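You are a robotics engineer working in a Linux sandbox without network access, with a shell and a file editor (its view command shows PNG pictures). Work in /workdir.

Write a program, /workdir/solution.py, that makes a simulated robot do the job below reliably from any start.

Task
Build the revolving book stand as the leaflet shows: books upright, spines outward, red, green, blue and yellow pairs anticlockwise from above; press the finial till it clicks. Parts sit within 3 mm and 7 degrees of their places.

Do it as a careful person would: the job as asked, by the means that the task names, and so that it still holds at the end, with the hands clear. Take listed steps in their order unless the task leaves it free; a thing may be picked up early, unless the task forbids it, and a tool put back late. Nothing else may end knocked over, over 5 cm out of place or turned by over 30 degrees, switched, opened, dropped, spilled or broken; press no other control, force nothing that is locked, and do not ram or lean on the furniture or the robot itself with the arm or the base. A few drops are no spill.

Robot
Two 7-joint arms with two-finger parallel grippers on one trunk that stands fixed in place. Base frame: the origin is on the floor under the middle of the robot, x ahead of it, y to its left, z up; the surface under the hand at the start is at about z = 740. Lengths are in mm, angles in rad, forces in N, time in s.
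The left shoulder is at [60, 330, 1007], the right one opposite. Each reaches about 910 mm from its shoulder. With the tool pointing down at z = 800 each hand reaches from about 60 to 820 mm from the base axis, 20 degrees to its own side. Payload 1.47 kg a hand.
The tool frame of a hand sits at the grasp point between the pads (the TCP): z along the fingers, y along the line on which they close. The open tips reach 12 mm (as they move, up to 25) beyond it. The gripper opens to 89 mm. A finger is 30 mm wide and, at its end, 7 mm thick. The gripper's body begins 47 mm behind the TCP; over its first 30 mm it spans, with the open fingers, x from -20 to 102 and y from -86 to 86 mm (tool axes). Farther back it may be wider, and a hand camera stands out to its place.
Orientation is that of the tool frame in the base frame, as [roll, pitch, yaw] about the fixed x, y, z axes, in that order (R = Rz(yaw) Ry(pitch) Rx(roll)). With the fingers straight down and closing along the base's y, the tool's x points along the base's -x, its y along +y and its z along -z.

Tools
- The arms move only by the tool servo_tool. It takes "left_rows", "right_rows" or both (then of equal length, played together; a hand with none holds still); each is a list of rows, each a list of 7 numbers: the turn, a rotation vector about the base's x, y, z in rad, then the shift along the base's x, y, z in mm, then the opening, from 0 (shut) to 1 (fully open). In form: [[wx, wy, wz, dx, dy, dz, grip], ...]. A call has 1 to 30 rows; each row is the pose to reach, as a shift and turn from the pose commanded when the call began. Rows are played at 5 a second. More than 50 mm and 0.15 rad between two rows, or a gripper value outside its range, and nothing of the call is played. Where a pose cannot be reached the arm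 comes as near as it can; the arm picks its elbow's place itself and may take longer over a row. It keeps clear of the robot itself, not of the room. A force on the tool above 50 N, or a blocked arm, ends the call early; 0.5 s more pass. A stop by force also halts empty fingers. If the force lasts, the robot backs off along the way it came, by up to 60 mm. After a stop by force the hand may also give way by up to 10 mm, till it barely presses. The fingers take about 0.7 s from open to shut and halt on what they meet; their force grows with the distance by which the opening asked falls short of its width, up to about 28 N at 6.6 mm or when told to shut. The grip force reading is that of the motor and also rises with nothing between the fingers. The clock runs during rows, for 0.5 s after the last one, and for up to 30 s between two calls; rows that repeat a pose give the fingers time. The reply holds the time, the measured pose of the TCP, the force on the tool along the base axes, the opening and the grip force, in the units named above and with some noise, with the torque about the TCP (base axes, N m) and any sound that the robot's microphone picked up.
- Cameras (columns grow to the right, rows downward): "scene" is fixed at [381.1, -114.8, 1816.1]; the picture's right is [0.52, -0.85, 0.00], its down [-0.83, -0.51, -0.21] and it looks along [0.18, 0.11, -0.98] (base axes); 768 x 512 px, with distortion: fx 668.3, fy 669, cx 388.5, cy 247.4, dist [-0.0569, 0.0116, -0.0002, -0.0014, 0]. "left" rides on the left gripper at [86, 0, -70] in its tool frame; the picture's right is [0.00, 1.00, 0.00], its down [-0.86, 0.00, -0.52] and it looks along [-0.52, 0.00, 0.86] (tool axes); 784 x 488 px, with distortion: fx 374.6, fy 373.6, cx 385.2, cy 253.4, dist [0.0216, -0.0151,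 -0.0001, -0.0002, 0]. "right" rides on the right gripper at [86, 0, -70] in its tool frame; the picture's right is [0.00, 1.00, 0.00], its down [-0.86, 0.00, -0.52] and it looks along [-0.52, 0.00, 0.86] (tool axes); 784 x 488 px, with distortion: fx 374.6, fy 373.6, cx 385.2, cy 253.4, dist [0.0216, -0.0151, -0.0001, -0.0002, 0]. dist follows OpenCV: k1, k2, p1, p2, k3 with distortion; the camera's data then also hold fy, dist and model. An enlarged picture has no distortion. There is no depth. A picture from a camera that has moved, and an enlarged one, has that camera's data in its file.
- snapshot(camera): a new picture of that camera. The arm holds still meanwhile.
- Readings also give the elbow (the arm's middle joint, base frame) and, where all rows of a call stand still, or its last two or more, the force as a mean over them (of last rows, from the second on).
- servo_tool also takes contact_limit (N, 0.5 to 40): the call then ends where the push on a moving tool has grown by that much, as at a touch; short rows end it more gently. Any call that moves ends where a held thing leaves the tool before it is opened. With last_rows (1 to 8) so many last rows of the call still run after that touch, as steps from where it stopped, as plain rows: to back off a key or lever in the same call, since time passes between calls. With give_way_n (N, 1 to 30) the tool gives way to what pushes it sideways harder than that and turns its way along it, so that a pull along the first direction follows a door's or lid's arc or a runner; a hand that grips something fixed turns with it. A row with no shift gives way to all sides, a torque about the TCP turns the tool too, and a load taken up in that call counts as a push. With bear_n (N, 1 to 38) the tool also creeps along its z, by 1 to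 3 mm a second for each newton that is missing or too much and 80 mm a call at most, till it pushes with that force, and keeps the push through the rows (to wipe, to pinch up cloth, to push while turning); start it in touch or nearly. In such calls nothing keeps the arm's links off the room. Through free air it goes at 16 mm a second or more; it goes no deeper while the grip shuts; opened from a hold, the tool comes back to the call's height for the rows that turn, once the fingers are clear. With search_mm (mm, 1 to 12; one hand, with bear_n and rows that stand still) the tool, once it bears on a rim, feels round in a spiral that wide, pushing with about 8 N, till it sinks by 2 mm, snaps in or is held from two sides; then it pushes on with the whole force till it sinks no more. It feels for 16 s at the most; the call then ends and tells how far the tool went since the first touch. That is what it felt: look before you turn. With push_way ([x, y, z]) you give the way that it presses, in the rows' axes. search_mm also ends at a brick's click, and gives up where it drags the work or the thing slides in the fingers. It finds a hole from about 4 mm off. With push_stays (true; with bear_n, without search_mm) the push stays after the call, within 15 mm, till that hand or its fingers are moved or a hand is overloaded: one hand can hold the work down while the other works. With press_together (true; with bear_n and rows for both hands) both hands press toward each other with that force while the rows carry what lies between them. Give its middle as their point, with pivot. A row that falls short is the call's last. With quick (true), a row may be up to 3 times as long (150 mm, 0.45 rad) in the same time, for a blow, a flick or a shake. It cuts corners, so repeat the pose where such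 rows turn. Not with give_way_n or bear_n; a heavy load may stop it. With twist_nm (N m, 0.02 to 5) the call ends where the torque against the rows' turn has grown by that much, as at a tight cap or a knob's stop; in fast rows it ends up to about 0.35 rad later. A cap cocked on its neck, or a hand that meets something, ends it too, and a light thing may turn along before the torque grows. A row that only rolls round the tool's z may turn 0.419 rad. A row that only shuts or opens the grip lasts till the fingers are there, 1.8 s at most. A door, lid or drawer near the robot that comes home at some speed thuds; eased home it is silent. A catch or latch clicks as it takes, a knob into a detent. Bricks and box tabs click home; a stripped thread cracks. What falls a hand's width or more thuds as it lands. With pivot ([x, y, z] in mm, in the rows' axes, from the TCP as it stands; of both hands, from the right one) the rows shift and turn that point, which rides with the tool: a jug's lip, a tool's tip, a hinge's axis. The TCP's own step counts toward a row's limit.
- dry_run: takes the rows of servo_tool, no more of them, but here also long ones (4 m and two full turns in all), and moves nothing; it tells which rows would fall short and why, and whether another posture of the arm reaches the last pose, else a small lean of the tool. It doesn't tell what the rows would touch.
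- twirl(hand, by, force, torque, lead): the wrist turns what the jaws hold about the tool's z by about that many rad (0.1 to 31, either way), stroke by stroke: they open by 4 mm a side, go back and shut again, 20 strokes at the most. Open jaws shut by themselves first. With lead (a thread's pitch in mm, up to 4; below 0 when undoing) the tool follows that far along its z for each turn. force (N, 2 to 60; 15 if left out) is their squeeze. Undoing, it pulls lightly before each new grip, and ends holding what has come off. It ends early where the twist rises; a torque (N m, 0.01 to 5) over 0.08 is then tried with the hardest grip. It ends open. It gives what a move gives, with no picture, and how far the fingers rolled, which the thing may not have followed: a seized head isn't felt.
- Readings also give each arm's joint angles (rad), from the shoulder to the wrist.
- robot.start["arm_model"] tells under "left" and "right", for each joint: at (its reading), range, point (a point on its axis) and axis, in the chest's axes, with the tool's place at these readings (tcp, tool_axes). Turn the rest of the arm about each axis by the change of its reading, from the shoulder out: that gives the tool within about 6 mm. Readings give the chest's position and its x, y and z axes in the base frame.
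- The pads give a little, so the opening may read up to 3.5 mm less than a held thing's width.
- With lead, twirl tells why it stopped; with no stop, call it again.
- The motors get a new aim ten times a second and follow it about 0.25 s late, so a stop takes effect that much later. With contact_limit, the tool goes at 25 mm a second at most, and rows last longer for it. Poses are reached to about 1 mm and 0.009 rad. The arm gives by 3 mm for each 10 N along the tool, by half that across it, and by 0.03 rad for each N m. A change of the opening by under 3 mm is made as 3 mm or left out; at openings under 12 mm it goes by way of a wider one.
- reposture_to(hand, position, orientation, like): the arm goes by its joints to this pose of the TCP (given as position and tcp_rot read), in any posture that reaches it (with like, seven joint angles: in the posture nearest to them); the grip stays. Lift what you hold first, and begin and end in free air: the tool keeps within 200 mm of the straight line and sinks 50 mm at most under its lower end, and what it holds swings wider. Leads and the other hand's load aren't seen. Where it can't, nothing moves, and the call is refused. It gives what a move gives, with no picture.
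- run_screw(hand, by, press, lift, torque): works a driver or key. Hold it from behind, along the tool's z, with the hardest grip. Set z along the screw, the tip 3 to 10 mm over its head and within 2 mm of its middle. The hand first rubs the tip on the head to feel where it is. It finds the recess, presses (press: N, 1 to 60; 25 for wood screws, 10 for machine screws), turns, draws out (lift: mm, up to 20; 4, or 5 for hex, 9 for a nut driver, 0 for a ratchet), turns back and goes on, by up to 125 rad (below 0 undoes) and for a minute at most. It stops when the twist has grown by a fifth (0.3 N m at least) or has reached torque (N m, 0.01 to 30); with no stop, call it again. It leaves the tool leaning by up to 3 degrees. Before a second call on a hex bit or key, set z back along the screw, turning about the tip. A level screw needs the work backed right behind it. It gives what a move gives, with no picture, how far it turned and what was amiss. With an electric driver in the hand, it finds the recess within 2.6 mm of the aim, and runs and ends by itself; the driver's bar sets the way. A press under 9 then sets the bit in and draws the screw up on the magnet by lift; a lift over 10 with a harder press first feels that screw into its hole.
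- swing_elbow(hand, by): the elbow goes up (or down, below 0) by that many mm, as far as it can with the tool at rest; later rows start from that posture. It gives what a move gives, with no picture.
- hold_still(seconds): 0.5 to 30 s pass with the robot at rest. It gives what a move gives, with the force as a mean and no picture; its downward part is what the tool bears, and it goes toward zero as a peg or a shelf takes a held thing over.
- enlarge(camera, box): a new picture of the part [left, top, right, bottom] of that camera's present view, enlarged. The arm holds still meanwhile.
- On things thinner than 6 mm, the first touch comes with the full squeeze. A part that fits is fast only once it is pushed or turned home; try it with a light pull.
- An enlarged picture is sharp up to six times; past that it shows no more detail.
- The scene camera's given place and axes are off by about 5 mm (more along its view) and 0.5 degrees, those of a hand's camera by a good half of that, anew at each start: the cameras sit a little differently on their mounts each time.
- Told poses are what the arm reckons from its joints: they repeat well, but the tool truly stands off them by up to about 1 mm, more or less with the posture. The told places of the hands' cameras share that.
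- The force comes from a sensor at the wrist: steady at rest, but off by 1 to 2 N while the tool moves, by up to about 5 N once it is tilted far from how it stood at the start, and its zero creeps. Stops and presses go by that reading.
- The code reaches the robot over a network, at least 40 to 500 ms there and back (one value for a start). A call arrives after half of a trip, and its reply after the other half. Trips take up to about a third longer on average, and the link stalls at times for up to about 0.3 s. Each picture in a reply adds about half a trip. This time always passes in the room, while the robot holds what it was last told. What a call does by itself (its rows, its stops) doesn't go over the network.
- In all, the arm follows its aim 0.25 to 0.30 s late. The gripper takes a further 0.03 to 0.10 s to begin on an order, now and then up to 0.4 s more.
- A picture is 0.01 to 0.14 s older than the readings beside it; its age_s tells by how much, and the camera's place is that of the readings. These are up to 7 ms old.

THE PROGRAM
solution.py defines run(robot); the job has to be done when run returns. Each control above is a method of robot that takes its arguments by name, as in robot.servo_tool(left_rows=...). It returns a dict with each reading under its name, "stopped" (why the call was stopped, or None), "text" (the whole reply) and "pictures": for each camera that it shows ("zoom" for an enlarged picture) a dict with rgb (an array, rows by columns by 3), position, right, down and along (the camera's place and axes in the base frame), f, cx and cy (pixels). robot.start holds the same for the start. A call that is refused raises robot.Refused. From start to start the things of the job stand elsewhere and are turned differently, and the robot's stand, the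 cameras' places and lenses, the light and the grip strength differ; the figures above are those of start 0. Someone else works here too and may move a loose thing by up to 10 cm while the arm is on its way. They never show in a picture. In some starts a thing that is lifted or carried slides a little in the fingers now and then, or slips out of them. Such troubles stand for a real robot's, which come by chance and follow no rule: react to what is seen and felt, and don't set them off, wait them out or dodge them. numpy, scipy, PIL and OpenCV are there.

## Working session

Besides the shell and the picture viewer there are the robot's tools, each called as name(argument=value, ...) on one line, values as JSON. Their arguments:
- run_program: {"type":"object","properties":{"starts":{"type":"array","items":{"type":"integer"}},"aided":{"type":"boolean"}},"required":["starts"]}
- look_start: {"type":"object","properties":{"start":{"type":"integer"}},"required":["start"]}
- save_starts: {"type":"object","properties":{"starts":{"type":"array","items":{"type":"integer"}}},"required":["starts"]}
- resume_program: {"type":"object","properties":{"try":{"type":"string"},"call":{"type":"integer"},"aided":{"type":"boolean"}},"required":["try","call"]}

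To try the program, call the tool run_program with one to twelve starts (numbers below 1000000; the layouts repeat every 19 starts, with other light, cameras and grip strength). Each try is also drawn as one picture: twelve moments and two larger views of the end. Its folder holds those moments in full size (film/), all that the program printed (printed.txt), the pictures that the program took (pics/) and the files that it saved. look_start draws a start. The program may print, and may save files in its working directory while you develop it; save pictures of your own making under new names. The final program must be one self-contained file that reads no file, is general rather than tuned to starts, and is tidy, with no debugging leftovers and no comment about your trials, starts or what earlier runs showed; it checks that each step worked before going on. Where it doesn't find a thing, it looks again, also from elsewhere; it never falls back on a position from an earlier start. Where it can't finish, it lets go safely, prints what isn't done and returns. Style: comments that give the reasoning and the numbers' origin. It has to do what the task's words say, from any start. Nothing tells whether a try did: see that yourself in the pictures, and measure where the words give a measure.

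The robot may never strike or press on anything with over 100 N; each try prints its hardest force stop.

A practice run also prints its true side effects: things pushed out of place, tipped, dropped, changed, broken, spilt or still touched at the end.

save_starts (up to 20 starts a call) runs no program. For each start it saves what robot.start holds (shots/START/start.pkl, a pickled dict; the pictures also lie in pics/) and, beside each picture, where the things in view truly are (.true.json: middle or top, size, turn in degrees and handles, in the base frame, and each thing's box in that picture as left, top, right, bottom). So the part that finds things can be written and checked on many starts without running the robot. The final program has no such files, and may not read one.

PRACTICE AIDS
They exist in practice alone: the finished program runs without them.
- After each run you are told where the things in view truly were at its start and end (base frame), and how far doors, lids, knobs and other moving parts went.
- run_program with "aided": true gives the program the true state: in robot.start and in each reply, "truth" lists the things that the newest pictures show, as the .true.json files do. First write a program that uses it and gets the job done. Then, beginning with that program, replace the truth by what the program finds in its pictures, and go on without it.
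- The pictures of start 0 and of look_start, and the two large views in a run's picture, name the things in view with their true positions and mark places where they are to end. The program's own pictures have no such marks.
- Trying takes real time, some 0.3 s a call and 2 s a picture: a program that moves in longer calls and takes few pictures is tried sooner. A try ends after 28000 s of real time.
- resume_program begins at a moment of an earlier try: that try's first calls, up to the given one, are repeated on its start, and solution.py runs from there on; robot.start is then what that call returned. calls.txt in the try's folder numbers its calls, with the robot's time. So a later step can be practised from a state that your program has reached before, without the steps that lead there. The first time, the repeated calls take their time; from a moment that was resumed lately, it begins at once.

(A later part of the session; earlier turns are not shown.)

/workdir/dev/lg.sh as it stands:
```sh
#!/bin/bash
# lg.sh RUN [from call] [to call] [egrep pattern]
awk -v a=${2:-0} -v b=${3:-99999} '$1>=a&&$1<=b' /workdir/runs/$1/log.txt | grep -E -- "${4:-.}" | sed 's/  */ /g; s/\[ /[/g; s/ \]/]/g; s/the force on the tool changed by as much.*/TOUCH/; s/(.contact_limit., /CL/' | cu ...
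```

```bash
cd /workdir && sed -n 262,346p src/30_bench.py; grep -n "def find_covered_posts" -A42 src/16_find.py; cat dev/ov.py | head -40
```

```text
        if not self.see_stand([view]):
            raise Trouble("the stand is not where it was")
        return view

    def see_posts(self, views):
        """A falling part can make a post jump in its hole and keel over. One with under half the usual
        support of 0.7 counts as missing, and a missing one may lean any way out of an empty hole."""
        for seat in POST_SEATS:
            for post in self.built_at(POST, seat):
                if times_seen(post, views) > 1.5 and self.fit(post, views, 0.5, 0.5, 0.015, 0.015).support < 0.35:
                    self.built.remove(post)
            if (POST, None) in self.missing() and not self.built_at(POST, seat):
                self.hints.append(Thing(POST, self.deck.pose @ seat))
                for yaw, lean in itertools.product(np.arange(18) * PI / 9, (0.3, 0.6, 0.9)):
                    guess = self.deck.pose @ seat @ Pose(4 * UP, turn_z(yaw) @ turn([0, lean, 0]))
                    fit = best_fit(POST, guess, views, np.array([1.5, 1.5, 1.5, 0.1, 0.1, 0]), 2 * UP, self.others())
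                    if fit.support > SEEN and norm(fit.step[:3]) < 5:
                        self.hints.append(Thing(POST, fit.pose))

    def view_from(self, hand, points, tool, opening):
        """Travels to a pose for a picture, drawing back from the leaflet if need be."""
        tool = hand.lifted(hand.within_reach(tool))
        while clearance(points, tool, opening) < 20:
            tool = tool.shifted([-10, 0, 5])
        hand.travel(tool, opening=opening)

    def calibrate_on(self, hand, deck):
        """Looks at the lower deck from four sides and from one step back."""
        self.use(hand)
        bearing, height = hand.bearing(deck.pose.p), max(deck.pose.p[2] + 190, CROSSING + 25)
        fits = []
        for heading, back in ((-2.2, 0), (-0.7, 0), (0, 100), (0.8, 0), (2.3, 0)):
            place = at_height(deck.pose.p, height + back / 4) - back * turn_z(bearing)[:, 0]
            hand.travel(tool_pose(place, bearing + heading), opening=48)
            fits.append(self.fit(deck, [hand.look()], 5, 4, 0.01, 0.04))
            if fits[-1].support < 0.65:
                raise Trouble("the lower deck is not where it was seen")
            deck.pose = fits[-1].pose
        deck.pose, misfit = calibrate(hand, fits, DECK_SEAT if self.deck else TRAY)
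        if misfit > 1.0:
            hand.mount = Pose()
            raise Trouble("the views of the lower deck disagree")

    # ----- Taking things up and putting them down -----

    def failures(self, tool, within):
        return sum(norm(tool.p - other.p) < within and tool.angle_to(other) < 0.4 for other in self.tried)

    def rate_grasps(self, hand, grasps, points, least_room=1.5):
        """Those grasps that have room and have not failed twice, the best first, with their worth."""
        rated = []
        for grasp in grasps:
            room, tries = hand.room(points, grasp.shifted(UP * grasp.by_touch), grasp.opening), self.failures(grasp, 12)
            if room > least_room and tries < 2:
                rated.append((min(room, 12) + 4 * min(room, 2.5) - grasp.cost - 6 * tries - hand.strain(grasp)
                              - 1.2 * abs(hand.wrist(grasp) - hand.wrist()), grasp))
        return sorted(rated, key=lambda pair: -pair[0])

    def choose(self, hand, thing, grasps):
        """Settles on a grasp; True if it is one of `grasps`, not just one to move the thing by.
        One that the arm is said to fall short of is tried only when there is no other."""
        points, choices = self.obstacles(thing), []
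        for kind, least_room in ((grasps, 1.5), (any_grasps, 0.5), (partial(askew_grasps, spindle=self.spindle), 0.5)):
            rated = self.rate_grasps(hand, kind(thing), points, least_room)
            rated = list(itertools.islice((pair for pair in rated if pair[1].find_way(points)), 20))
            if rated:
                self.trying = hand.best_of(rated, 20)
                if hand.reaches(self.trying):
                    return kind is grasps
                choices.append((self.trying, kind is grasps))
        self.trying, wanted = choices[0] if choices else (None, False)
        return wanted

    def lost(self, thing):
        self.loose.remove(thing)
        self.doubted.append(thing.middle)
        return Trouble(f"the {thing.shape.name} is not where it was seen")

    def sight(self, hand, thing, grasps):
        """Looks closely from beside and then from just above the grasp. Where the two lines of sight
        cross is the thing's height. The closer look comes last, as things may be moved meanwhile."""
        points, eyes, lines = self.obstacles(thing), [], []
        for first in (True, False):
            self.choose(hand, thing, grasps)
            outward = np.arctan2(*(thing.middle - self.spindle)[1::-1]) + len(self.tried)
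162:def find_covered_posts(views, known, area, spindle):
163-    """One that has rolled against the foot may show no more than its ends from under the deck."""
164-    poses = [upright(spindle, yaw) @ Pose([along, out, 0]) @ LYING_POST
165-             for yaw, along, out in grid(np.arange(120) * PI / 60, np.arange(-42, 43, 6), (77, 82, 88))]
166-    points = np.array([pose(POST.cloud[::4] * (0.6, 0.6, 1)) for pose in poses])
167-    cast = np.hstack([votes(view, votes_map(view, "walnut", known, (), area), points) for view in views])
168-    scores = cast.sum(1) / (abs(cast).sum(1) + 20)
169-    return [(0.42 + 0.5 * scores[k], poses[k]) for k in scores.argsort()[-6:] if scores[k] > 0.15]
170-
171-
172-def patches(thing):
173-    """A thing's colours, each with points about its middle that show it, the ways these face, and
174-    how much it says to see that colour. Pages in shade are as grey as the tray."""
175-    shape = thing.shape
176-    if shape is not BOOK:
177-        points = 0.9 * (shape.cloud[Fit.DICE.permutation(len(shape.cloud))[:50]] - shape.middle)
178-        return [(shape.colour, points, 0 * points, 1)]
179-    bound = np.vstack([grid((-21, -7, 7, 21), (-12, 12), (-31, -10, 10, 31)), grid((25,), (-8, 8), (-31, 0, 31))])
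180-    return [(colour, points, np.trunc(points / (25, 12, 35)), worth)
181-            for colour, points, worth in ((thing.cover, bound, 1), ("grey", PAGES, 0.4))]
182-
183-
184-def halo_of(shape):
185-    """Points about a shape's middle that lie 12 mm outside it."""
186-    return grid(*[(-1, 0, 1)] * 3)[::2] * (shape.size / 2 + 12)
187-
188-
189-def find_fallen(thing, views, known, rivals, area):
190-    """Poses of a thing that may lie anyhow: it has to fill, and stay inside, its colour's patch in
191-    every view. Random poses are tried where the patches meet, and the best are bred on."""
192-    parts, dice = patches(thing), Fit.DICE
193-    maps = [[worth * votes_map(view, colour, known, rivals, area) for colour, _, _, worth in parts]
194-            for view in views]
195-    halo = halo_of(thing.shape)
196-
197-    def rate(middles, turns):
198-        total = count = spill = 0
199-        for view, layers in zip(views, maps):
200-            eyes = np.einsum("ni,nij->nj", view.camera.p - middles, turns)
201-            for layer, (_, points, normals, _) in zip(layers, parts):
202-                facing = eyes @ normals.T >= 40 * abs(normals).sum(1)
203-                total += (votes(view, layer, middles[:, None] + points @ turns.transpose(0, 2, 1)) * facing).sum(1)
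204-                count += facing.sum(1)
"""ov.py RUN cols size fit[:viewpos]...  (or vN for a plain view) -> dev/a.png"""
from off import *
D=Dump(sys.argv[1]); out=[];lab=[]; size=int(sys.argv[3])
for a in sys.argv[4:]:
    if a[0]=='v': v=D.view(int(a[1:])); out.append(cv2.resize(v.rgb,None,fx=size/488,fy=size/488,interpolation=cv2.INTER_AREA)); lab.append(a); continue
    f=D.fits[int(a.split(':')[0])]; vs=f['views'] if ':' not in a else [f['views'][int(a.split(':')[1])]]
    for i in vs: out.append(crop(D.view(i),SH[f['shape']],Pose(*f['pose']),size)); lab.append('%s v%d %.2f'%(a,i,f['support']))
mont(out,'/workdir/dev/a.png',int(sys.argv[2]),1,lab)
```

```bash
cd /workdir && W=220 dev/lg.sh 061_start214 377 399 'fit#' | grep -i post | head -50; ls runs/061_start214/pics | sed -n 95,125p | tr '\n' ' '
```

```text
385 547 fit#306 post [102, 103, 104, 105] s=0.65 [518.79 -66.15 773.] yaw 22.68 lean [-0.2 0.17] step [0.09 0.01 -0.19] [-0.06 -0.02 -0.]
385 547 fit#307 post [102, 103, 104, 105] s=0.64 [519.34 -196.55 773.15] yaw -22.32 lean [-0.53 0.45] step [-0.01 -0.12 -0.3] [-0.17 -0.46 0.]
385 547 fit#308 post [102, 103, 104, 105] s=0.18 [386.73 -74.91 880.43] yaw 112.25 lean [0.4 -0.21] step [-7.45 5.32 -2.59] [0.72 -0.37 0.]
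385 547 fit#309 post [102, 103, 104, 105] s=0.09 [389.52 -198.37 769.87] yaw 179.52 lean [-0.66 0.59] step [-1.34 2.17 -2.57] [0.57 0.55 0.]
385 547 fit#310 post [102, 103, 104, 105] s=0.07 [390.29 -70.27 772.45] yaw 89.52 lean [1.38 0.37] step [-4.24 -2.79 0.05] [1.49 0.37 -0.]
385 547 fit#311 post [102, 103, 104, 105] s=0.22 [378.14 -293.43 750.64] yaw -0.23 lean [-0.25 0.87] step [-1.5 -1.77 0.59] [-0.83 -0.94 0.]
385 547 fit#312 post [102, 103, 104, 105] s=0.33 [377.26 -403.2 752.12] yaw 0.00 lean [0.76 0.27] step [-2.09 1.03 2.12] [-0.27 0.76 0.]
385 547 fit#313 post [102, 103, 104, 105] s=0.28 [383.36 -347.28 751.5] yaw 0.01 lean [1.05 0.64] step [4.26 1.26 1.49] [-0.64 1.05 0.]
385 547 fit#314 post [102, 103, 104, 105] s=0.22 [378.2 -293.72 750.28] yaw -0.00 lean [-0.46 0.82] step [-2.19 -1.02 0.27] [-0.82 -0.46 0.]
385 547 fit#315 post [102, 103, 104, 105] s=0.00 [465.46 -593.31 740.88] yaw 105.66 lean [-16.31 58.28] step [0. 0. 0.] [0. 0. 0.]
385 547 fit#316 post [102, 103, 104, 105] s=0.00 [465.94 -598.51 761.83] yaw 106.90 lean [-16.9 73.07] step [0. 0. 0.] [0. 0. 0.]
385 547 fit#317 post [102, 103, 104, 105] s=0.00 [437.84 -513.44 784.82] yaw 112.46 lean [17.33 -56.63] step [0. 0. 0.] [0. 0. 0.]
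385 547 fit#318 post [102, 103, 104, 105] s=0.00 [434.78 -508.67 763.1] yaw 111.13 lean [21.12 -68.84] step [0. 0. 0.] [0. 0. 0.]
385 547 fit#319 post [102, 103, 104, 105] s=0.00 [470.86 -611.21 738.71] yaw -152.57 lean [-16.44 63.12] step [0. 0. 0.] [0. 0. 0.]
385 547 fit#320 post [102, 103, 104, 105] s=0.00 [472.33 -614.04 755.6] yaw -152.57 lean [-18.24 71.75] step [0. 0. 0.] [0. 0. 0.]
385 547 fit#321 post [102, 103, 104, 105] s=0.00 [469.13 -609.74 744.35] yaw 90.52 lean [-16.47 67.09] step [0. 0. 0.] [0. 0. 0.]
385 547 fit#322 post [102, 103, 104, 105] s=0.00 [474.38 -609.69 756.04] yaw 90.52 lean [-22.99 66.94] step [0. 0. 0.] [0. 0. 0.]
385 547 fit#323 post [102, 103, 104, 105] s=0.28 [440.37 -518.18 781.69] yaw 124.36 lean [-15.73 63.93] step [0.46 -1.63 0.2] [3.92 1.49 -0.]
385 547 fit#324 post [102, 103, 104, 105] s=0.55 [450.89 -515.89 801.15] yaw 115.16 lean [-25.4 64.18] step [2.15 -4.77 1.29] [3.04 6.97 -0.]
385 547 fit#325 post [102, 103, 104, 105] s=0.38 [408.01 -411.84 828.92] yaw -75.76 lean [16.33 -64.39] step [-2.77 1.16 0.16] [-0.98 -4.84 -0.]
385 547 fit#326 post [102, 103, 104, 105] s=0.51 [405.61 -412.62 801.63] yaw -70.09 lean [19.67 -68.3] step [1.07 0.5 3.46] [-4.79 -9.59 -0.]
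385 547 fit#327 post [102, 103, 104, 105] s=0.41 [403.38 -393.65 835.98] yaw -72.65 lean [15.38 -72.75] step [-10.42 -1.94 2.03] [5.45 -14.95 -0.]
385 547 fit#328 post [102, 103, 104, 105] s=0.39 [396.6 -385.12 818.66] yaw -69.53 lean [20.44 -69.03] step [-1.88 0.95 -3.85] [-0.3 -5.35 0.]
385 547 fit#329 post [102, 103, 104, 105] s=0.59 [396.12 -373.26 850.54] yaw -46.62 lean [14.93 -56.44] step [2.24 2.38 -0.24] [-5.44 -0.2 -0.]
385 547 fit#330 post [102, 103, 104, 105] s=0.39 [402.59 -367.38 836.71] yaw -16.83 lean [11.58 -74.29] step [-3.21 1.94 -0.87] [-8.02 -8.26 -0.]
385 547 fit#331 post [102, 103, 104, 105] s=0.52 [395.97 -372.69 848.78] yaw 177.12 lean [16.35 -66.4] step [2.18 5.39 0.14] [-9.35 1.22 -0.]
385 547 fit#332 post [102, 103, 104, 105] s=0.35 [391.95 -368.84 826.94] yaw 20.97 lean [19.84 -69.74] step [1.28 0.42 -0.47] [-4.85 4.43 0.]
385 547 fit#333 post [102, 103, 104, 105] s=0.56 [381.87 -327.68 873.92] yaw 103.09 lean [15.45 -58.79] step [-0.27 -2.7 -0.33] [-1.49 -0.25 -0.]
385 547 fit#334 post [102, 103, 104, 105] s=0.42 [378.06 -322.9 850.51] yaw 109.35 lean [19.34 -70.65] step [-0.75 -2.21 -0.92] [2.79 1.66 -0.]
385 547 fit#335 post [102, 103, 104, 105] s=0.67 [379.32 -90.22 756.2] yaw -106.37 lean [51.69 37.7] step [1.35 -3.85 -8.61] [-7.7 -3.61 -0.]
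385 547 fit#336 post [102, 103, 104, 105] s=0.69 [379.74 -91.14 753.17] yaw -51.37 lean [51.27 38.46] step [1.32 -3.01 -9.36] [3.72 -3.13 -0.]
385 547 fit#337 post [102, 103, 104, 105] s=0.35 [308.99 44.55 756.51] yaw 91.38 lean [-1.37 85.62] step [2.04 -10.17 3.53] [3.62 4.16 0.]
385 547 fit#338 post [102, 103, 104, 105] s=0.29 [304.51 312. 757.67] yaw 92.57 lean [-2.56 85.19] step [0.81 -1.34 0.21] [2.43 4.07 0.]
385 547 fit#339 post [102, 103, 104, 105] s=0.23 [410.36 -69.42 747.72] yaw 42.09 lean [47.9 42.08] step [0.11 -0.38 -5.9] [-2.09 0.97 -0.]
385 547 fit#340 post [102, 103, 104, 105] s=0.69 [379.94 -91.48 751.59] yaw 38.81 lean [51.1 38.75] step [-2.13 -0.27 -4.05] [1.19 2.88 -0.]
385 547 fit#341 post [102, 103, 104, 105] s=0.32 [298.33 349.16 760.29] yaw 91.95 lean [-1.93 84.29] step [-0.7 1.32 0.03] [3.06 5.37 0.]
385 547 fit#342 post [102, 103, 104, 105] s=0.26 [294.3 -282. 742.18] yaw 90.51 lean [-0.51 88.76] step [5.79 4.07 0.85] [4.49 1.14 0.]
385 547 fit#343 post [102, 103, 104, 105] s=0.30 [293.61 -423.7 740.23] yaw 89.57 lean [0.43 88.64] step [5.67 4.02 -0.22] [0.43 -1.29 0.]
385 547 fit#344 post [102, 103, 104, 105] s=0.17 [291.76 -225.59 753.93] yaw 88.42 lean [1.58 87.68] step [2.53 4.88 0.29] [6.58 1.71 0.]
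385 547 fit#345 post [102, 103, 104, 105] s=0.31 [293.04 -313.23 741.26] yaw 89.09 lean [0.91 88.95] step [6.19 4.18 -0.74] [0.91 0.54 0.]
385 547 fit#346 post [102, 103, 104, 105] s=0.32 [294.48 -342.72 743.1] yaw 90.74 lean [-0.74 87.44] step [6. 4.15 -0.27] [-0.74 2.45 0.]
385 547 fit#347 post [102, 103, 104, 105] s=0.29 [305.77 10.95 745.82] yaw 89.07 lean [0.91 84.85] step [4.85 -8.45 1.5] [-4.08 -5.07 0.]
385 547 fit#348 post [102, 103, 104, 105] s=0.29 [295.07 -375.48 744.09] yaw 91.10 lean [-1.1 86.56] step [5.7 3.87 -3.06] [-1.1 3.26 0.]
385 547 fit#349 post [102, 103, 104, 105] s=0.69 [379.96 -91.52 751.38] yaw 38.84 lean [51.08 38.78] step [-2.04 -0.61 -3.4] [3.16 2.75 -0.]
385 547 fit#350 post [102, 103, 104, 105] s=0.68 [379.74 -91.24 752.09] yaw 38.59 lean [51.3 38.52] step [-2.37 -3.73 0.48] [-2.59 3.19 -0.]
385 547 fit#351 post [102, 103, 104, 105] s=0.29 [371.7 -96.93 746.42] yaw 37.66 lean [52.34 37.66] step [0.17 -0.11 -1.17] [4.34 -0.49 0.]
385 547 fit#352 post [102, 103, 104, 105] s=0.69 [379.97 -91.53 751.44] yaw 38.85 lean [51.07 38.79] step [-2.06 0.36 -1.43] [0.15 2.79 -0.]
385 547 fit#353 post [102, 103, 104, 105] s=0.70 [379.87 -91.43 751.73] yaw 38.75 lean [51.16 38.69] step [-2.2 0.41 4.54] [0.25 2.96 -0.]
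385 547 fit#354 post [102, 103, 104, 105] s=0.69 [379.92 -91.5 751.56] yaw 38.82 lean [51.1 38.76] step [-2.12 -0.59 2.57] [3.18 2.85 -0.]
391 563 fit#355 post [106] s=0.78 [381.53 -92.92 753.84] yaw 39.99 lean [49.85 39.87] step [-1.32 -1.11 0.23] [-1.17 1.14 -0.]
217_zoom.json 217_zoom.png 221_zoom.json 221_zoom.png 229_zoom.json 229_zoom.png 230_zoom.json 230_zoom.png 232_zoom.json 232_zoom.png 233_zoom.json 233_zoom.png 241_zoom.json 241_zoom.png 243_zoom.json 243_zoom.png 245_zoom.json 245_zoom.png 248_zoom.json 248_zoom.png 252_zoom.json 252_zoom.png 261_zoom.json 261_zoom.png 262_zoom.json 262_zoom.png 264_zoom.json 264_zoom.png 265_zoom.json 265_zoom.png 276_zoom.json 
```

```bash
cd /workdir/dev && python3 ov.py 061_start214 2 400 v102 v103 v104 v105 && cp a.png b.png && W=220 ./lg.sh 061_start214 391 470 'fit#' | grep -i "post \[[0-9]*\] " | head; python3 ov.py 061_start214 3 400 353 355 356
```

```text
391 563 fit#355 post [106] s=0.78 [381.53 -92.92 753.84] yaw 39.99 lean [49.85 39.87] step [-1.32 -1.11 0.23] [-1.17 1.14 -0.]
396 567 fit#356 post [107] s=0.81 [381.66 -93.1 754.48] yaw 40.21 lean [49.57 40.06] step [-0.16 -0.03 -0.06] [-0.22 0.56 -0.]
424 612 fit#361 post [113] s=0.70 [379.48 -95.96 753.64] yaw 42.92 lean [46.88 42.76] step [-0.82 -0.64 -0.34] [-1.34 1.03 -0.]
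429 617 fit#362 post [114] s=0.74 [380.15 -96.33 754.38] yaw 43.16 lean [46.62 42.97] step [-0.52 -0.53 0.17] [-0.24 0.28 -0.]
457 670 fit#398 post [120] s=0.68 [363.74 -101.21 746.87] yaw 39.22 lean [50.78 39.22] step [0.45 -0.02 0.07] [0.01 -0.37 -0.]
464 676 fit#399 post [121] s=0.62 [364.27 -100.66 747.02] yaw 39.36 lean [50.64 39.36] step [-0.64 0.21 0.75] [-0.14 -0.57 -0.]
```

View /workdir/dev/b.png

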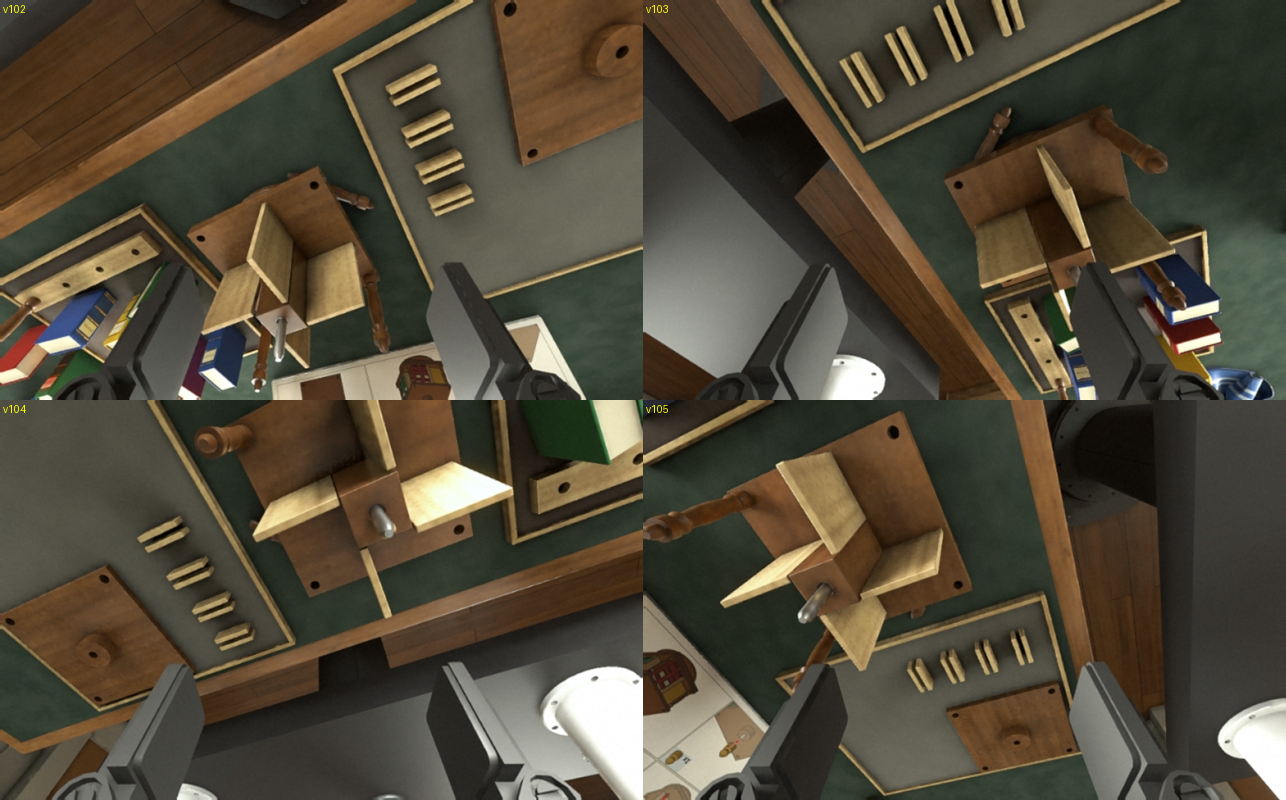

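View /workdir/dev/a.png

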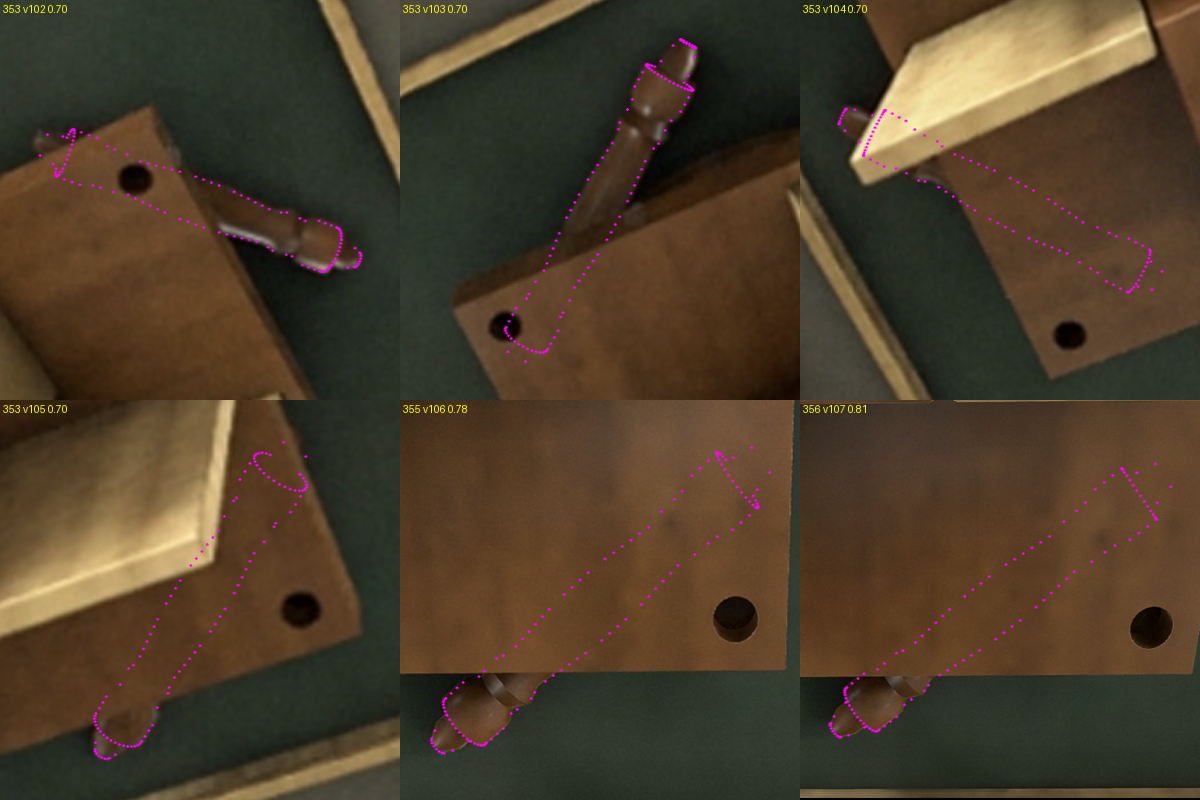

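```bash
cd /workdir && cat src/40_job.py
```

```text
# ---------------------------------------------------------------------------------------------
# The leaflet's steps.
# ---------------------------------------------------------------------------------------------

ATTEMPTS = 12


def next_offset(misses, offset, pushed, pitch):
    """Where to aim after a miss. A tapered lead-in pushes the load toward its hole, so such a push
    is followed, twice at most. Else the aims spread outward evenly, as a sunflower's seeds lie."""
    if 0.5 < norm(pushed[:2]) < 2 and misses % 3:
        return offset + 1.5 * at_height(pushed, 0)
    return pitch * np.sqrt(misses) * turn_z(2.4 * misses)[:, 0]


def leanings(thing):
    """A part's pose and, for a partition, the two that the play in its slot allows."""
    leans = (0, -0.07, 0.07) if thing.shape is PARTITION else (0,)
    return [nudged(thing.pose, [0, 0, 0, lean, 0, 0], UP * SLOT_DEPTH / 2) for lean in leans]


class Job(Bench):
    """Each step starts from what is seen to be there, so it can be repeated after a mishap."""

    def __init__(self, robot):
        super().__init__(robot)
        self.flaws = {}
        # A picture with nothing usable in it may only fail deep in the arithmetic.
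        self.troubles = Trouble, robot.Refused, ValueError, IndexError, cv2.error

    def steps(self):
        left, right = self.left, self.right
        # Side 2 faces the robot, as the red pair faces the reader in the leaflet.
        books = [(f"{cover} book {number + 1}", cover, seat)
                 for side, cover in enumerate(PAIRS) for number, seat in enumerate(BOOK_SEATS[(side + 2) % 4])]
        return [("looking the kit over", left, self.look_over),
                ("the foot", left, self.site_foot),
                ("the bearing ring", left, self.fit_ring),
                ("the lower deck", left, self.fit_lower_deck),
                ("setting up the right camera", right, self.set_up_right),
                *[(f"partition {side + 1}", left, partial(self.fit_partition, side)) for side in range(4)],
                *[(f"post {number}", right, partial(self.fit_post, number)) for number in range(1, 5)],
                *[(book[0], right, partial(self.fit_book, *book)) for book in books],
                ("checking the posts", right, self.check_posts),
                *[(f"checking {book[0]}", right, partial(self.fit_book, *book)) for book in reversed(books)],
                *[(f"checking partition {side + 1}", left, partial(self.right_partition, side)) for side in range(4)],
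                ("the top deck", left, self.fit_top_deck),
                ("the finial", left, self.fit_finial)]

    def work(self, steps):
        for done, step in enumerate(steps):
            if not self.attempt(*step):
                print("Not done:", ", ".join(name for name, _, _ in steps[done:]))
                break
        for flaw in self.flaws.values():
            print("Not right:", flaw)
        for hand in (self.left, self.right):
            for action in (self.free, self.let_go, self.park):
                try:
                    action(hand)
                except self.troubles as trouble:
                    print(f"clearing the {hand.side} hand: {trouble}")

    def attempt(self, name, hand, step):
        """Does a step; after any trouble it frees the hand, looks afresh and tries again."""
        self.hints, self.tried, self.doubted = [], [], []
        place = None
        for attempt in range(ATTEMPTS):
            idle = None
            try:
                if attempt and self.table:
                    self.recover(hand, place, attempt)
                self.use(hand)
                idle = hand.aim
                step()
                return True
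            except self.troubles as trouble:
                print(f"{name}, attempt {attempt + 1}: {trouble}")
                self.tried += [self.trying] if self.trying else []
                self.trying = None
                if not attempt or idle not in (None, hand.aim):
                    place = self.working.pose.p
        return False

    def recover(self, hand, place, attempt):
        """Looks where the trouble arose, and over ever more of the table while a part is missing."""
        self.free(self.working)
        self.use(hand)
        self.look_round(hand, place, attempt)
        for looker in (hand, self.left if hand is self.right else self.right):
            if self.lacks(hand):
                self.survey(looker, attempt)

    def free(self, hand):
        """Puts a load back where it came from. After a slip the fingers may have shut on the spindle."""
        if hand.thing:
            self.set_down(hand, hand.thing.home)
        elif hand.opening > hand.asked_opening + 3:
            hand.set_opening(hand.opening + 9)

    def let_go(self, hand):
        """The last resort: lowers a load where it is until it rests."""
        if hand.thing:
            hand.lower(TABLE)
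            hand.release()

    def wanted(self, shape, cover=None, ease=lambda thing: 0):
        """A loose part of a kind: one that has fallen beside the stand, where it may be in the way,
        or else the easiest."""
        found = self.loose_ones(shape, cover)
        if not found:
            raise Trouble(f"no {Thing(shape, None, cover)} is in sight")
        return max(found, key=lambda thing: (norm((thing.middle - self.spindle)[:2]) < 150, ease(thing)))

    def arrived(self, shape, goal, cover=None, within=(3, 3, 4)):
        """A loose part that is at its place already, as when it slipped on the last stretch."""
        self.hints.append(Thing(shape, goal))
        return next((thing for thing in self.loose_ones(shape, cover) if thing.pose.R[2, 2] > 0.995
                     and (abs(goal.inverse()(thing.pose.p)) < within).all()), None)

    def leave(self, hand, goal):
        """Lets go, and looks whether the part sits within 3 mm of its place. It may lean in its socket,
        or stand on the socket's rim, which takes two views to tell."""
        thing = hand.thing
        hand.release()
        hand.rise(CROSSING + 30 * (thing.shape is TOP_DECK))
        thing.pose = goal
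        views = [hand.look(thing.cloud)]
        hand.go(hand.beside(hand.aim, 45))
        views.append(hand.look(thing.cloud))
        fits = [self.fit(thing, views, 0.5, 0.5, 0.015, 0.015, guess) for guess in leanings(thing)]
        fits.append(self.fit(thing, views, 1.5, 0.5, 0.015, 0.015, goal.shifted(UP * SLOT_DEPTH)))
        fit = max(fits, key=lambda fit: fit.support)
        thing.pose = fit.pose
        if fit.support < FAINT or norm(fit.pose.p - goal.p) > 3:
            raise Trouble(f"the {thing} does not sit in its place")

    def build_in(self, thing, seat=None):
        self.loose.remove(thing)
        self.built.append(thing)
        thing.seat = seat

    def take_out(self, shape, seat):
        """Counts the part at a seat, if there is one, as loose again."""
        for thing in self.built_at(shape, seat):
            self.built.remove(thing)
            self.loose.append(thing)
            return thing

    def look_over(self):
        for hand in (self.right, self.left):
            if not self.overviews[hand.side]:
                self.survey(hand)
        self.loose = [thing for thing in self.loose if thing.shape in PARTS_OF["right"]]
        deck = spot_lower_deck(self.overviews["left"], self.table)
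        self.calibrate_on(self.left, deck)
        self.loose.append(deck)
        self.review(self.left)

    def set_up_right(self):
        self.calibrate_on(self.right, self.deck)
        self.loose = [thing for thing in self.loose if thing.shape in PARTS_OF["left"]]
        # A part that has been overlooked could be knocked over on the way to its neighbour.
        for attempt in range(3):
            self.survey(self.right, attempt)
            if not self.lacks(self.right):
                break

    # ----- Parts that go over the spindle -----

    def site_foot(self):
        """The foot stays where it is if both arms reach all round it, nothing tall is near and it
        does not hem the finial in; else it goes to the nearest bare spot where that holds."""
        foot = self.wanted(FOOT)
        places, bare = self.spots(foot)
        places = np.vstack([foot.pose.p, places[bare > 76]])
        lack = self.awkwardness(places, foot)
        for finial in self.loose_ones(FINIAL):
            if not self.rate_grasps(self.left, any_grasps(finial), self.obstacles(finial), 3):
                lack += np.maximum(115 - distances(places, finial.middle[None]), 0)
        best = np.argmin(lack + 0.02 * distances(places, places[:1]) + 5 * (np.arange(len(places)) > 0))
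        if best:
            self.move_foot(foot, places[best])

    def move_foot(self, foot, place):
        """The heavy foot is lifted only 16 mm above what is in its way. The ring may ride on it."""
        hand, start = self.fetcher(self.left, foot), foot.pose.p
        self.take(hand, foot)
        points = self.obstacles(foot)
        level = self.highest(points[distances(points, np.linspace(foot.pose.p, place)) < 90]) + 16
        self.set_down(hand, upright(place, foot.pose.yaw), min(level, CROSSING))
        for ring in self.loose_ones(RING):
            if norm(ring.pose.p - start) < 30:
                ring.pose = ring.pose.shifted(place - start)
        if self.fit(foot, [hand.look(foot.cloud)], 3, 2, 0, 0, upright(place)).support < SEEN:
            raise self.lost(foot)

    def see_foot(self, hand, yaw, aside):
        """Finds the spindle, with the load held so far aside as not to hide the foot."""
        foot = self.wanted(FOOT)
        hand.travel(hand.beside(hand.holding_at(upright(at_height(self.spindle, CROSSING), yaw)), aside))
        fit = self.fit(foot, [hand.look(foot.cloud)], 2.5, 0, 0, 0, upright(self.spindle))
        if fit.support < SEEN:
            self.loose.remove(foot)
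            raise Trouble("the foot is not where it was")
        foot.pose = fit.pose

    def thread(self, hand, yaw, z):
        """Lowers the load over the spindle, whose tip is a lead-in of 2 mm, to the height z."""
        thing, offset = hand.thing, np.zeros(3)
        hand.travel(hand.holding_at(upright(at_height(self.spindle, SPINDLE_TOP + 18), yaw)))
        for count in range(12):
            if count % 3 == 0:
                self.see_load(hand)
                if thing.shape is FINIAL:
                    self.see_deck(hand)
            hand.settle(upright(at_height(self.spindle + offset, SPINDLE_TOP + 2.5), yaw))
            before = thing.pose.p
            if self.put(hand, z, 5):
                return
            offset = next_offset(count + 1, offset, thing.pose.p - before, 1.0)
            hand.go(hand.aim.shifted(UP * (SPINDLE_TOP + 8 - thing.pose.p[2])), speed=60)
        raise Trouble(f"the {thing} does not go down the spindle")

    def fit_ring(self):
        self.site_foot()
        hand, height = self.left, TABLE + FOOT_HEIGHT
        if not self.arrived(RING, upright(at_height(self.spindle, height)), within=6):
            ring = self.wanted(RING)
            self.take(hand, ring)
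            self.see_foot(hand, ring.pose.yaw, 0)
            # The spindle nears the palm 68 mm down; from there the ring slides the rest by itself.
            self.thread(hand, ring.pose.yaw, SPINDLE_TOP - 66)
            self.leave(hand, upright(at_height(self.spindle, height)))

    def fit_lower_deck(self):
        hand, foot, deck = self.left, self.wanted(FOOT), self.wanted(LOWER_DECK)
        if not self.arrived(LOWER_DECK, upright(at_height(self.spindle, DECK_SEAT))):
            self.fit_ring()
            # The stand would cover, or bar the gripper from, a finial that lies close by.
            finial = self.wanted(FINIAL)
            if norm((finial.middle - self.spindle)[:2]) < 175:
                self.take(hand, finial, any_grasps)
                self.set_aside(hand)
            self.take(hand, deck)
            self.see_foot(hand, 0.0, 175)
            self.thread(hand, 0.0, DECK_SEAT)
            self.leave(hand, upright(at_height(self.spindle, DECK_SEAT)))
        self.deck = deck
        self.loose = [thing for thing in self.loose if thing.shape not in (FOOT, RING, LOWER_DECK)]
        self.built = [foot, Thing(RING, foot.pose.shifted(UP * FOOT_HEIGHT)), deck]

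    def fit_top_deck(self):
        hand, top = self.left, self.wanted(TOP_DECK)
        if not self.arrived(TOP_DECK, upright(at_height(self.spindle, TOP_SEAT), self.deck.pose.yaw)):
            # The top deck will hide the stand, so this hand measures it beforehand.
            hand.travel(tool_pose(at_height(self.spindle, 980), hand.bearing(self.spindle)), opening=FULL_OPENING)
            self.see_deck(hand)
            self.take(hand, top)
            yaw = top.pose.yaw + wrap(self.deck.pose.yaw - top.pose.yaw, PI / 2)
            self.thread(hand, yaw, TOP_SEAT)
            self.leave(hand, upright(at_height(self.spindle, TOP_SEAT), yaw))
        for thing in self.built:
            thing.seat = top.pose.inverse() @ thing.pose
        self.build_in(top)
        self.deck = top

    def fit_finial(self):
        hand, goal = self.left, upright(at_height(self.spindle, FINIAL_SEAT))
        if any(finial.top < SPINDLE_TOP + 8 for finial in self.loose_ones(FINIAL)) or not self.see_finial(hand, goal):
            self.take(hand, self.wanted(FINIAL))
            hand.clicked = False
            # A tilted hand clears the top deck only across the middle of a side.
            yaws = self.deck.pose.yaw - heading_of(hand.holding_at(goal)) + np.arange(4) * PI / 2
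            self.thread(hand, self.easiest(hand, [upright(goal.p + UP * 20, yaw) for yaw in yaws]).yaw, SPINDLE_TOP - 7)
            hand.release(50)
            if not self.see_finial(hand, goal):
                raise Trouble("the finial is not on the spindle")
        self.press_finial(hand)
        if not (hand.clicked and self.see_finial(hand, goal)):
            raise Trouble("the finial has not clicked home")

    def see_finial(self, hand, goal):
        """Goes above the spindle; True if the finial stands on it."""
        hand.rise(SPINDLE_TOP + 45)
        hand.travel(tool_pose(at_height(goal.p, SPINDLE_TOP + 70), hand.bearing(goal.p)), opening=50)
        return best_fit(FINIAL, goal, [hand.look(goal(FINIAL.cloud))], np.array([1, 1, 2, 0.02, 0.02, 0])).support > 0.6

    def press_finial(self, hand):
        """Presses with the shut fingertips, about 4 N harder at each step, until the click is heard.
        The arm bends sideways under the push, so it is steered not to drag the stand along."""
        hand.set_opening(0)
        above, idle = hand.aim, hand.force
        hand.feel(above.shifted(-UP * 18), 25, 4)
        hand.feel(above.shifted(-UP * 32), 7, 4)
        for _ in range(16):
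            push = hand.force - idle
            if hand.clicked or push[2] > 37:
                break
            hand.play(hand.leg(hand.aim, hand.aim.shifted(at_height(0.15 * push, -2)), 4))
        hand.go(above, speed=60)

    # ----- Parts that stand on the lower deck -----

    def easiest(self, hand, goals):
        """Of like goals the one with room for the hand, the camera outward and the wrist at ease."""
        points, rated = self.obstacles(hand.thing), []
        for goal in goals:
            tool, outward = hand.holding_at(goal), at_height(goal.p - self.spindle, 0)
            rated.append((min(hand.room(points, tool, hand.grasp.opening), 10) - 0.3 * hand.strain(tool)
                          - tool.R[2, 2] * tool.R[:, 0] @ outward / (norm(outward) + 1), tool))
        return hand.best_of(rated, 5) @ hand.held

    def carry(self, hand, goal):
        """Brings the load above its place on the deck. It goes low and round the stand, on the side
        away from the table's edge, so as not to be carried over the work."""
        end = hand.lifted(hand.holding_at(goal), POST_TIPS + 12)
        start, goal = (complex(*(pose.p - self.spindle)[:2]) for pose in (hand.aim, end))
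        if abs(start) < 160 or max(hand.aim.R[2, 2], end.R[2, 2]) > -0.99:
            return hand.travel(end)
        loose = [thing.cloud for thing in self.others(hand.thing, *self.built)]
        hand.rise(self.highest(np.vstack([UP * (TRAY + 70), *loose])) + 14)
        first, last = np.angle(start), np.angle(goal)
        if abs(last - first) > 3.4 and abs(last) > 2.4:
            last = first + wrap(last - first)
        # The way meets and leaves a circle of 160 mm round the spindle along its tangents.
        last = np.clip(first, last - 0.9, last + 0.9)
        first += np.clip(last - first, *np.arccos(160 / abs(start)) * np.array([-1, 1]))
        via = [at_height(self.spindle + 160 * turn_z(angle)[:, 0], hand.aim.p[2])
               for angle in np.linspace(first, last, 8)]
        high = Pose(at_height(via[-1], max(end.p[2], hand.aim.p[2])), end.R)
        hand.go(high, via)
        hand.ease()
        hand.go(end)

    def filled(self, shape, seat):
        """Whether a socket holds its part, be it only by a lucky slip."""
        thing = self.arrived(shape, self.deck.pose @ seat)
        if thing:
            self.build_in(thing, seat)
        return bool(self.built_at(shape, seat))

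    def plug(self, hand, thing, seat):
        """Sets a partition or post into its 9 mm deep socket. Sliding it about would only turn the
        deck along, so after a miss it is lifted and tried again a little to one side."""
        turns, within = (16, 0.6) if thing.shape is POST else (2, 0.35)
        self.take(hand, thing)
        seat = self.deck.pose.inverse() @ self.easiest(
            hand, [self.deck.pose @ seat @ upright([0, 0, 0], 2 * PI * k / turns) for k in range(turns)])
        self.carry(hand, self.deck.pose @ seat)
        self.see_load(hand)
        self.see_deck(hand)
        offset, pitch = np.zeros(3), 0.33 if hand.aim.R[2, 2] < -0.99 else 0.8
        for count in range(24):
            if count % 3 == 0:
                hand.go(hand.holding_at(self.deck.pose @ seat.shifted(at_height(0.1 * seat.p, 26))), speed=120)
                self.see_load(hand)
                self.see_deck(hand)
            goal = self.deck.pose @ seat
            hand.settle(goal.shifted(UP * 11 + offset), within)
            before = thing.pose.p
            if self.put(hand, goal.p[2], 7 if count else 4):
                self.leave(hand, goal)
                return self.build_in(thing, seat)
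            offset = next_offset(count + 1, offset, thing.pose.p - before, pitch)
            hand.go(hand.aim.shifted(UP * (goal.p[2] + 12 - thing.pose.p[2])))
        raise Trouble(f"the {thing} does not go into the deck")

    def fit_partition(self, side):
        if not self.filled(PARTITION, PARTITION_SEATS[side]):
            self.plug(self.left, self.wanted(PARTITION), PARTITION_SEATS[side])

    def right_partition(self, side):
        """A partition has so much play in its slot that a jolt can leave its top 6 mm off, and its
        middle nearly 3. The fingers, closed almost onto it, set it up again. It may rock over to
        either side once more, so each try aims a little further against the lean."""
        hand, name = self.left, f"partition {side + 1}"
        thing = [thing for thing in self.built if thing.shape is PARTITION][side]
        heading, beyond = min((0, PI), key=lambda heading: hand.strain(top_grasp(thing, heading))), 0
        for _ in range(9):
            hand.travel(hand.lifted(top_grasp(thing, heading)), opening=26)
            view = self.see_deck(hand)
            fit = max((self.fit(thing, [view], 0.4, 0.3, 0.008, 0.01, guess) for guess in leanings(thing)),
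                      key=lambda fit: fit.support)
            off = (thing.pose.inverse() @ fit.pose)(PARTITION.size * UP)[1]
            if fit.support > SEEN and abs(off) < 2:
                return
            beyond -= 0.7 * np.sign(off)
            # The tips stay 3 mm above the books.
            if hand.feel(top_grasp(thing, heading, higher=19).shifted(beyond * thing.pose.R[:, 1]), 25, 4):
                raise Trouble(f"the fingers met something on their way to {name}")
            hand.set_opening(6.5)
            hand.set_opening(26)
        self.flaws[name] = f"{name} was not seen to stand upright"

    def fit_post(self, number):
        """Beyond the spindle there is no room for a tilted hand. So upright posts go into the far holes
        and a fallen one into a near hole, whose own post moves on if need be."""
        seats = sorted(POST_SEATS, key=lambda seat: norm(self.deck.pose(seat.p) - SHOULDER["right"]))
        empty = [seat for seat in seats if not self.filled(POST, seat)]
        if len(seats) - len(empty) < number:
            post = self.wanted(POST, ease=lambda post: post.stands)
            if post.top < DECK_SEAT + PLATE and empty[0] in seats[2:]:
                self.plug(self.right, self.take_out(POST, seats[0]), empty[-1])
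                empty = seats[:1]
            self.plug(self.right, post, empty[-1 if post.stands else 0])

    def refit_posts(self):
        for number in range(1, 5):
            self.fit_post(number)

    def check_posts(self):
        self.look_round(self.right, self.spindle)
        self.refit_posts()

    def fit_book(self, name, cover, seat):
        """Brings a book to its seat; if one is there already, sees that it has not been disturbed."""
        hand = self.right
        if self.loose_ones(POST):
            self.refit_posts()
        self.take_out(BOOK, seat)
        book = self.arrived(BOOK, self.deck.pose @ seat @ Pose([12, 0, 0]), cover, (20, 5, 4))
        if not book or book.pose.angle_to(self.deck.pose @ seat) > 0.25:
            book = self.wanted(BOOK, cover, lambda book: max(
                [-99] + [worth for worth, _ in self.rate_grasps(hand, book_grasps(book), self.obstacles(book))]))
            self.take(hand, book)
            self.shelve(hand, seat @ Pose([BOOK_OUT, 0, 0]))
        off = self.push_book(hand, book, seat)
        for _ in range(3):
            # A little less than the task allows, for what the pictures may be off.
            if norm(off.p) > 2.3 or abs(off.yaw) > np.radians(5):
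                self.draw_book(hand, book, seat)
                off = self.push_book(hand, book, seat)
        self.flaws.pop(name, None)
        if norm(off.p) > 3 or abs(off.yaw) > np.radians(7):
            self.flaws[name] = f"{name} stands {norm(off.p):.1f} mm and {abs(np.degrees(off.yaw)):.0f} degrees off"
        self.build_in(book, seat @ off)

    def shelve(self, hand, seat):
        """Stands the book in the hand on the deck. It comes down leaning 2 degrees outward, onto the
        deck's edge, so that it settles inward when let go and cannot rock off."""
        self.hints.append(Thing(BOOK, self.deck.pose @ seat))
        seat = nudged(seat, [0, 0, 0, 0, 0.035, 0], BOOK.middle)
        self.carry(hand, self.deck.pose @ seat)
        self.see_load(hand)
        self.see_deck(hand)
        hand.settle(self.deck.pose @ seat.shifted(UP * 92), 1.0)
        if hand.feel(hand.holding_at(self.deck.pose @ seat.shifted(UP * 16)), 25, 4):
            raise Trouble(f"the {hand.thing} met something on its way down")
        self.see_load(hand)
        self.see_deck(hand)
        goal = self.deck.pose @ seat
        for _ in range(4):
            hand.settle(goal.shifted(UP * 5))
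            hand.lower(goal.p[2], 3)
            # A book that has sagged in the fingers meanwhile leans the wrong way.
            self.see_load(hand)
            if hand.thing.pose.p[2] < goal.p[2] + 3 and hand.thing.pose.angle_to(goal) < 0.035:
                hand.release(30)
                return hand.go(hand.aim.shifted(goal.R[:, 0] * 8 + UP * 22), speed=60)
        raise Trouble(f"the {hand.thing} does not go down onto the deck")

    def see_book(self, hand, book, seat):
        """How a book on the deck stands against its seat."""
        was = self.deck.pose.inverse() @ book.pose
        view = self.see_deck(hand)
        guess = self.deck.pose @ upright(at_height(was.p, PLATE), was.yaw)
        fit = self.fit(book, [view], 1.2, 0.2, 0.004, 0.03, guess)
        if fit.support < 0.75:
            # Half of its edges run lengthwise, and fit however deep the book stands.
            guesses = [self.deck.pose @ seat @ Pose([out, 0, 0]) for out in range(0, 31, 5)]
            fit = max(fit, *(self.fit(book, [view], 3, 0.2, 0.004, 0.06, guess) for guess in guesses),
                      key=lambda fit: fit.support)
        if fit.support < SEEN:
            raise Trouble(f"the {book} does not stand on the deck")
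        book.pose = fit.pose
        if spine_evidence(book, [view], self.others(book)) < -0.4:
            book.pose = book.pose @ BOOK_REVERSED
            raise Trouble(f"the {book} stands with its spine inward")
        if label_is_low(book, [view], self.others(book)):
            book.turn_by([PI, 0, 0])
            raise Trouble(f"the {book} stands on its head")
        return (self.deck.pose @ seat).inverse() @ book.pose

    def draw_book(self, hand, book, seat):
        """Draws a book that stands awry 20 mm out again, with the shut fingertips on its top."""
        goal = self.deck.pose @ seat
        tips = goal @ tool_pose([-6, 0, BOOK.size[2] + tip_reach(0)], 0.0)
        hand.go(hand.lifted(tips, POST_TIPS), opening=0)
        if hand.feel(tips.shifted(UP * 4), 25, 4):
            raise Trouble(f"the fingers met something on their way to the {book}")
        hand.feel(tips.shifted(-UP * 4), 4, 1.5)
        hand.go(hand.aim.shifted(-UP), speed=5)    # 3 N, by the arm's give
        hand.feel(hand.aim.shifted(goal.R[:, 0] * 20), 10, 6)
        book.pose = book.pose.shifted(at_height(hand.pose.p - tips.p, 0))

    def push_book(self, hand, book, seat):
        """Pushes a book home by its spine, 14 mm above the deck so that it cannot tip. The sides
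        of the two fingertips, a little apart, keep it square. Returns how it then stands."""
        opening = 12.0
        tips = tool_pose([25, 0, 14], 0.0, -0.14) @ Pose([15, 0, -tip_reach(opening)])
        hand.travel(hand.lifted(self.deck.pose @ seat @ tips), opening=opening)
        off = self.see_book(hand, book, seat)
        for _ in range(4):
            if off.p[0] < 1.5:
                break
            # The spine follows about half of the tips' sideways travel. A book that needs much
            # steering is pushed halfway, and looked at again.
            goal, aside = self.deck.pose @ seat, off([25, 0, 0])[1]
            out = 12 if off.p[0] > 17 and (abs(aside) > 0.9 or abs(off.yaw) > 0.017) else 0.5
            start = goal @ Pose([off.p[0] + 4, aside, 0]) @ tips
            hand.go(hand.lifted(start, POST_TIPS))
            if hand.feel(start, 25, 5):
                raise Trouble(f"the fingers met something on their way to the {book}")
            hand.feel(goal @ Pose([out, aside - np.clip(1.8 * aside, -4, 4), 0]) @ tips, 15, 6)
            book.pose = goal @ Pose([goal.inverse()((hand.pose @ tips.inverse()).p)[0], 0, 0])
            hand.go(hand.aim.shifted(goal.R[:, 0] * 8), speed=60)
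            hand.rise()
            off = self.see_book(hand, book, seat)
        if off.p[0] > 3:
            raise Trouble(f"the {book} does not go home")
        return off


def run(robot):
    job = Job(robot)
    job.work(job.steps())
```

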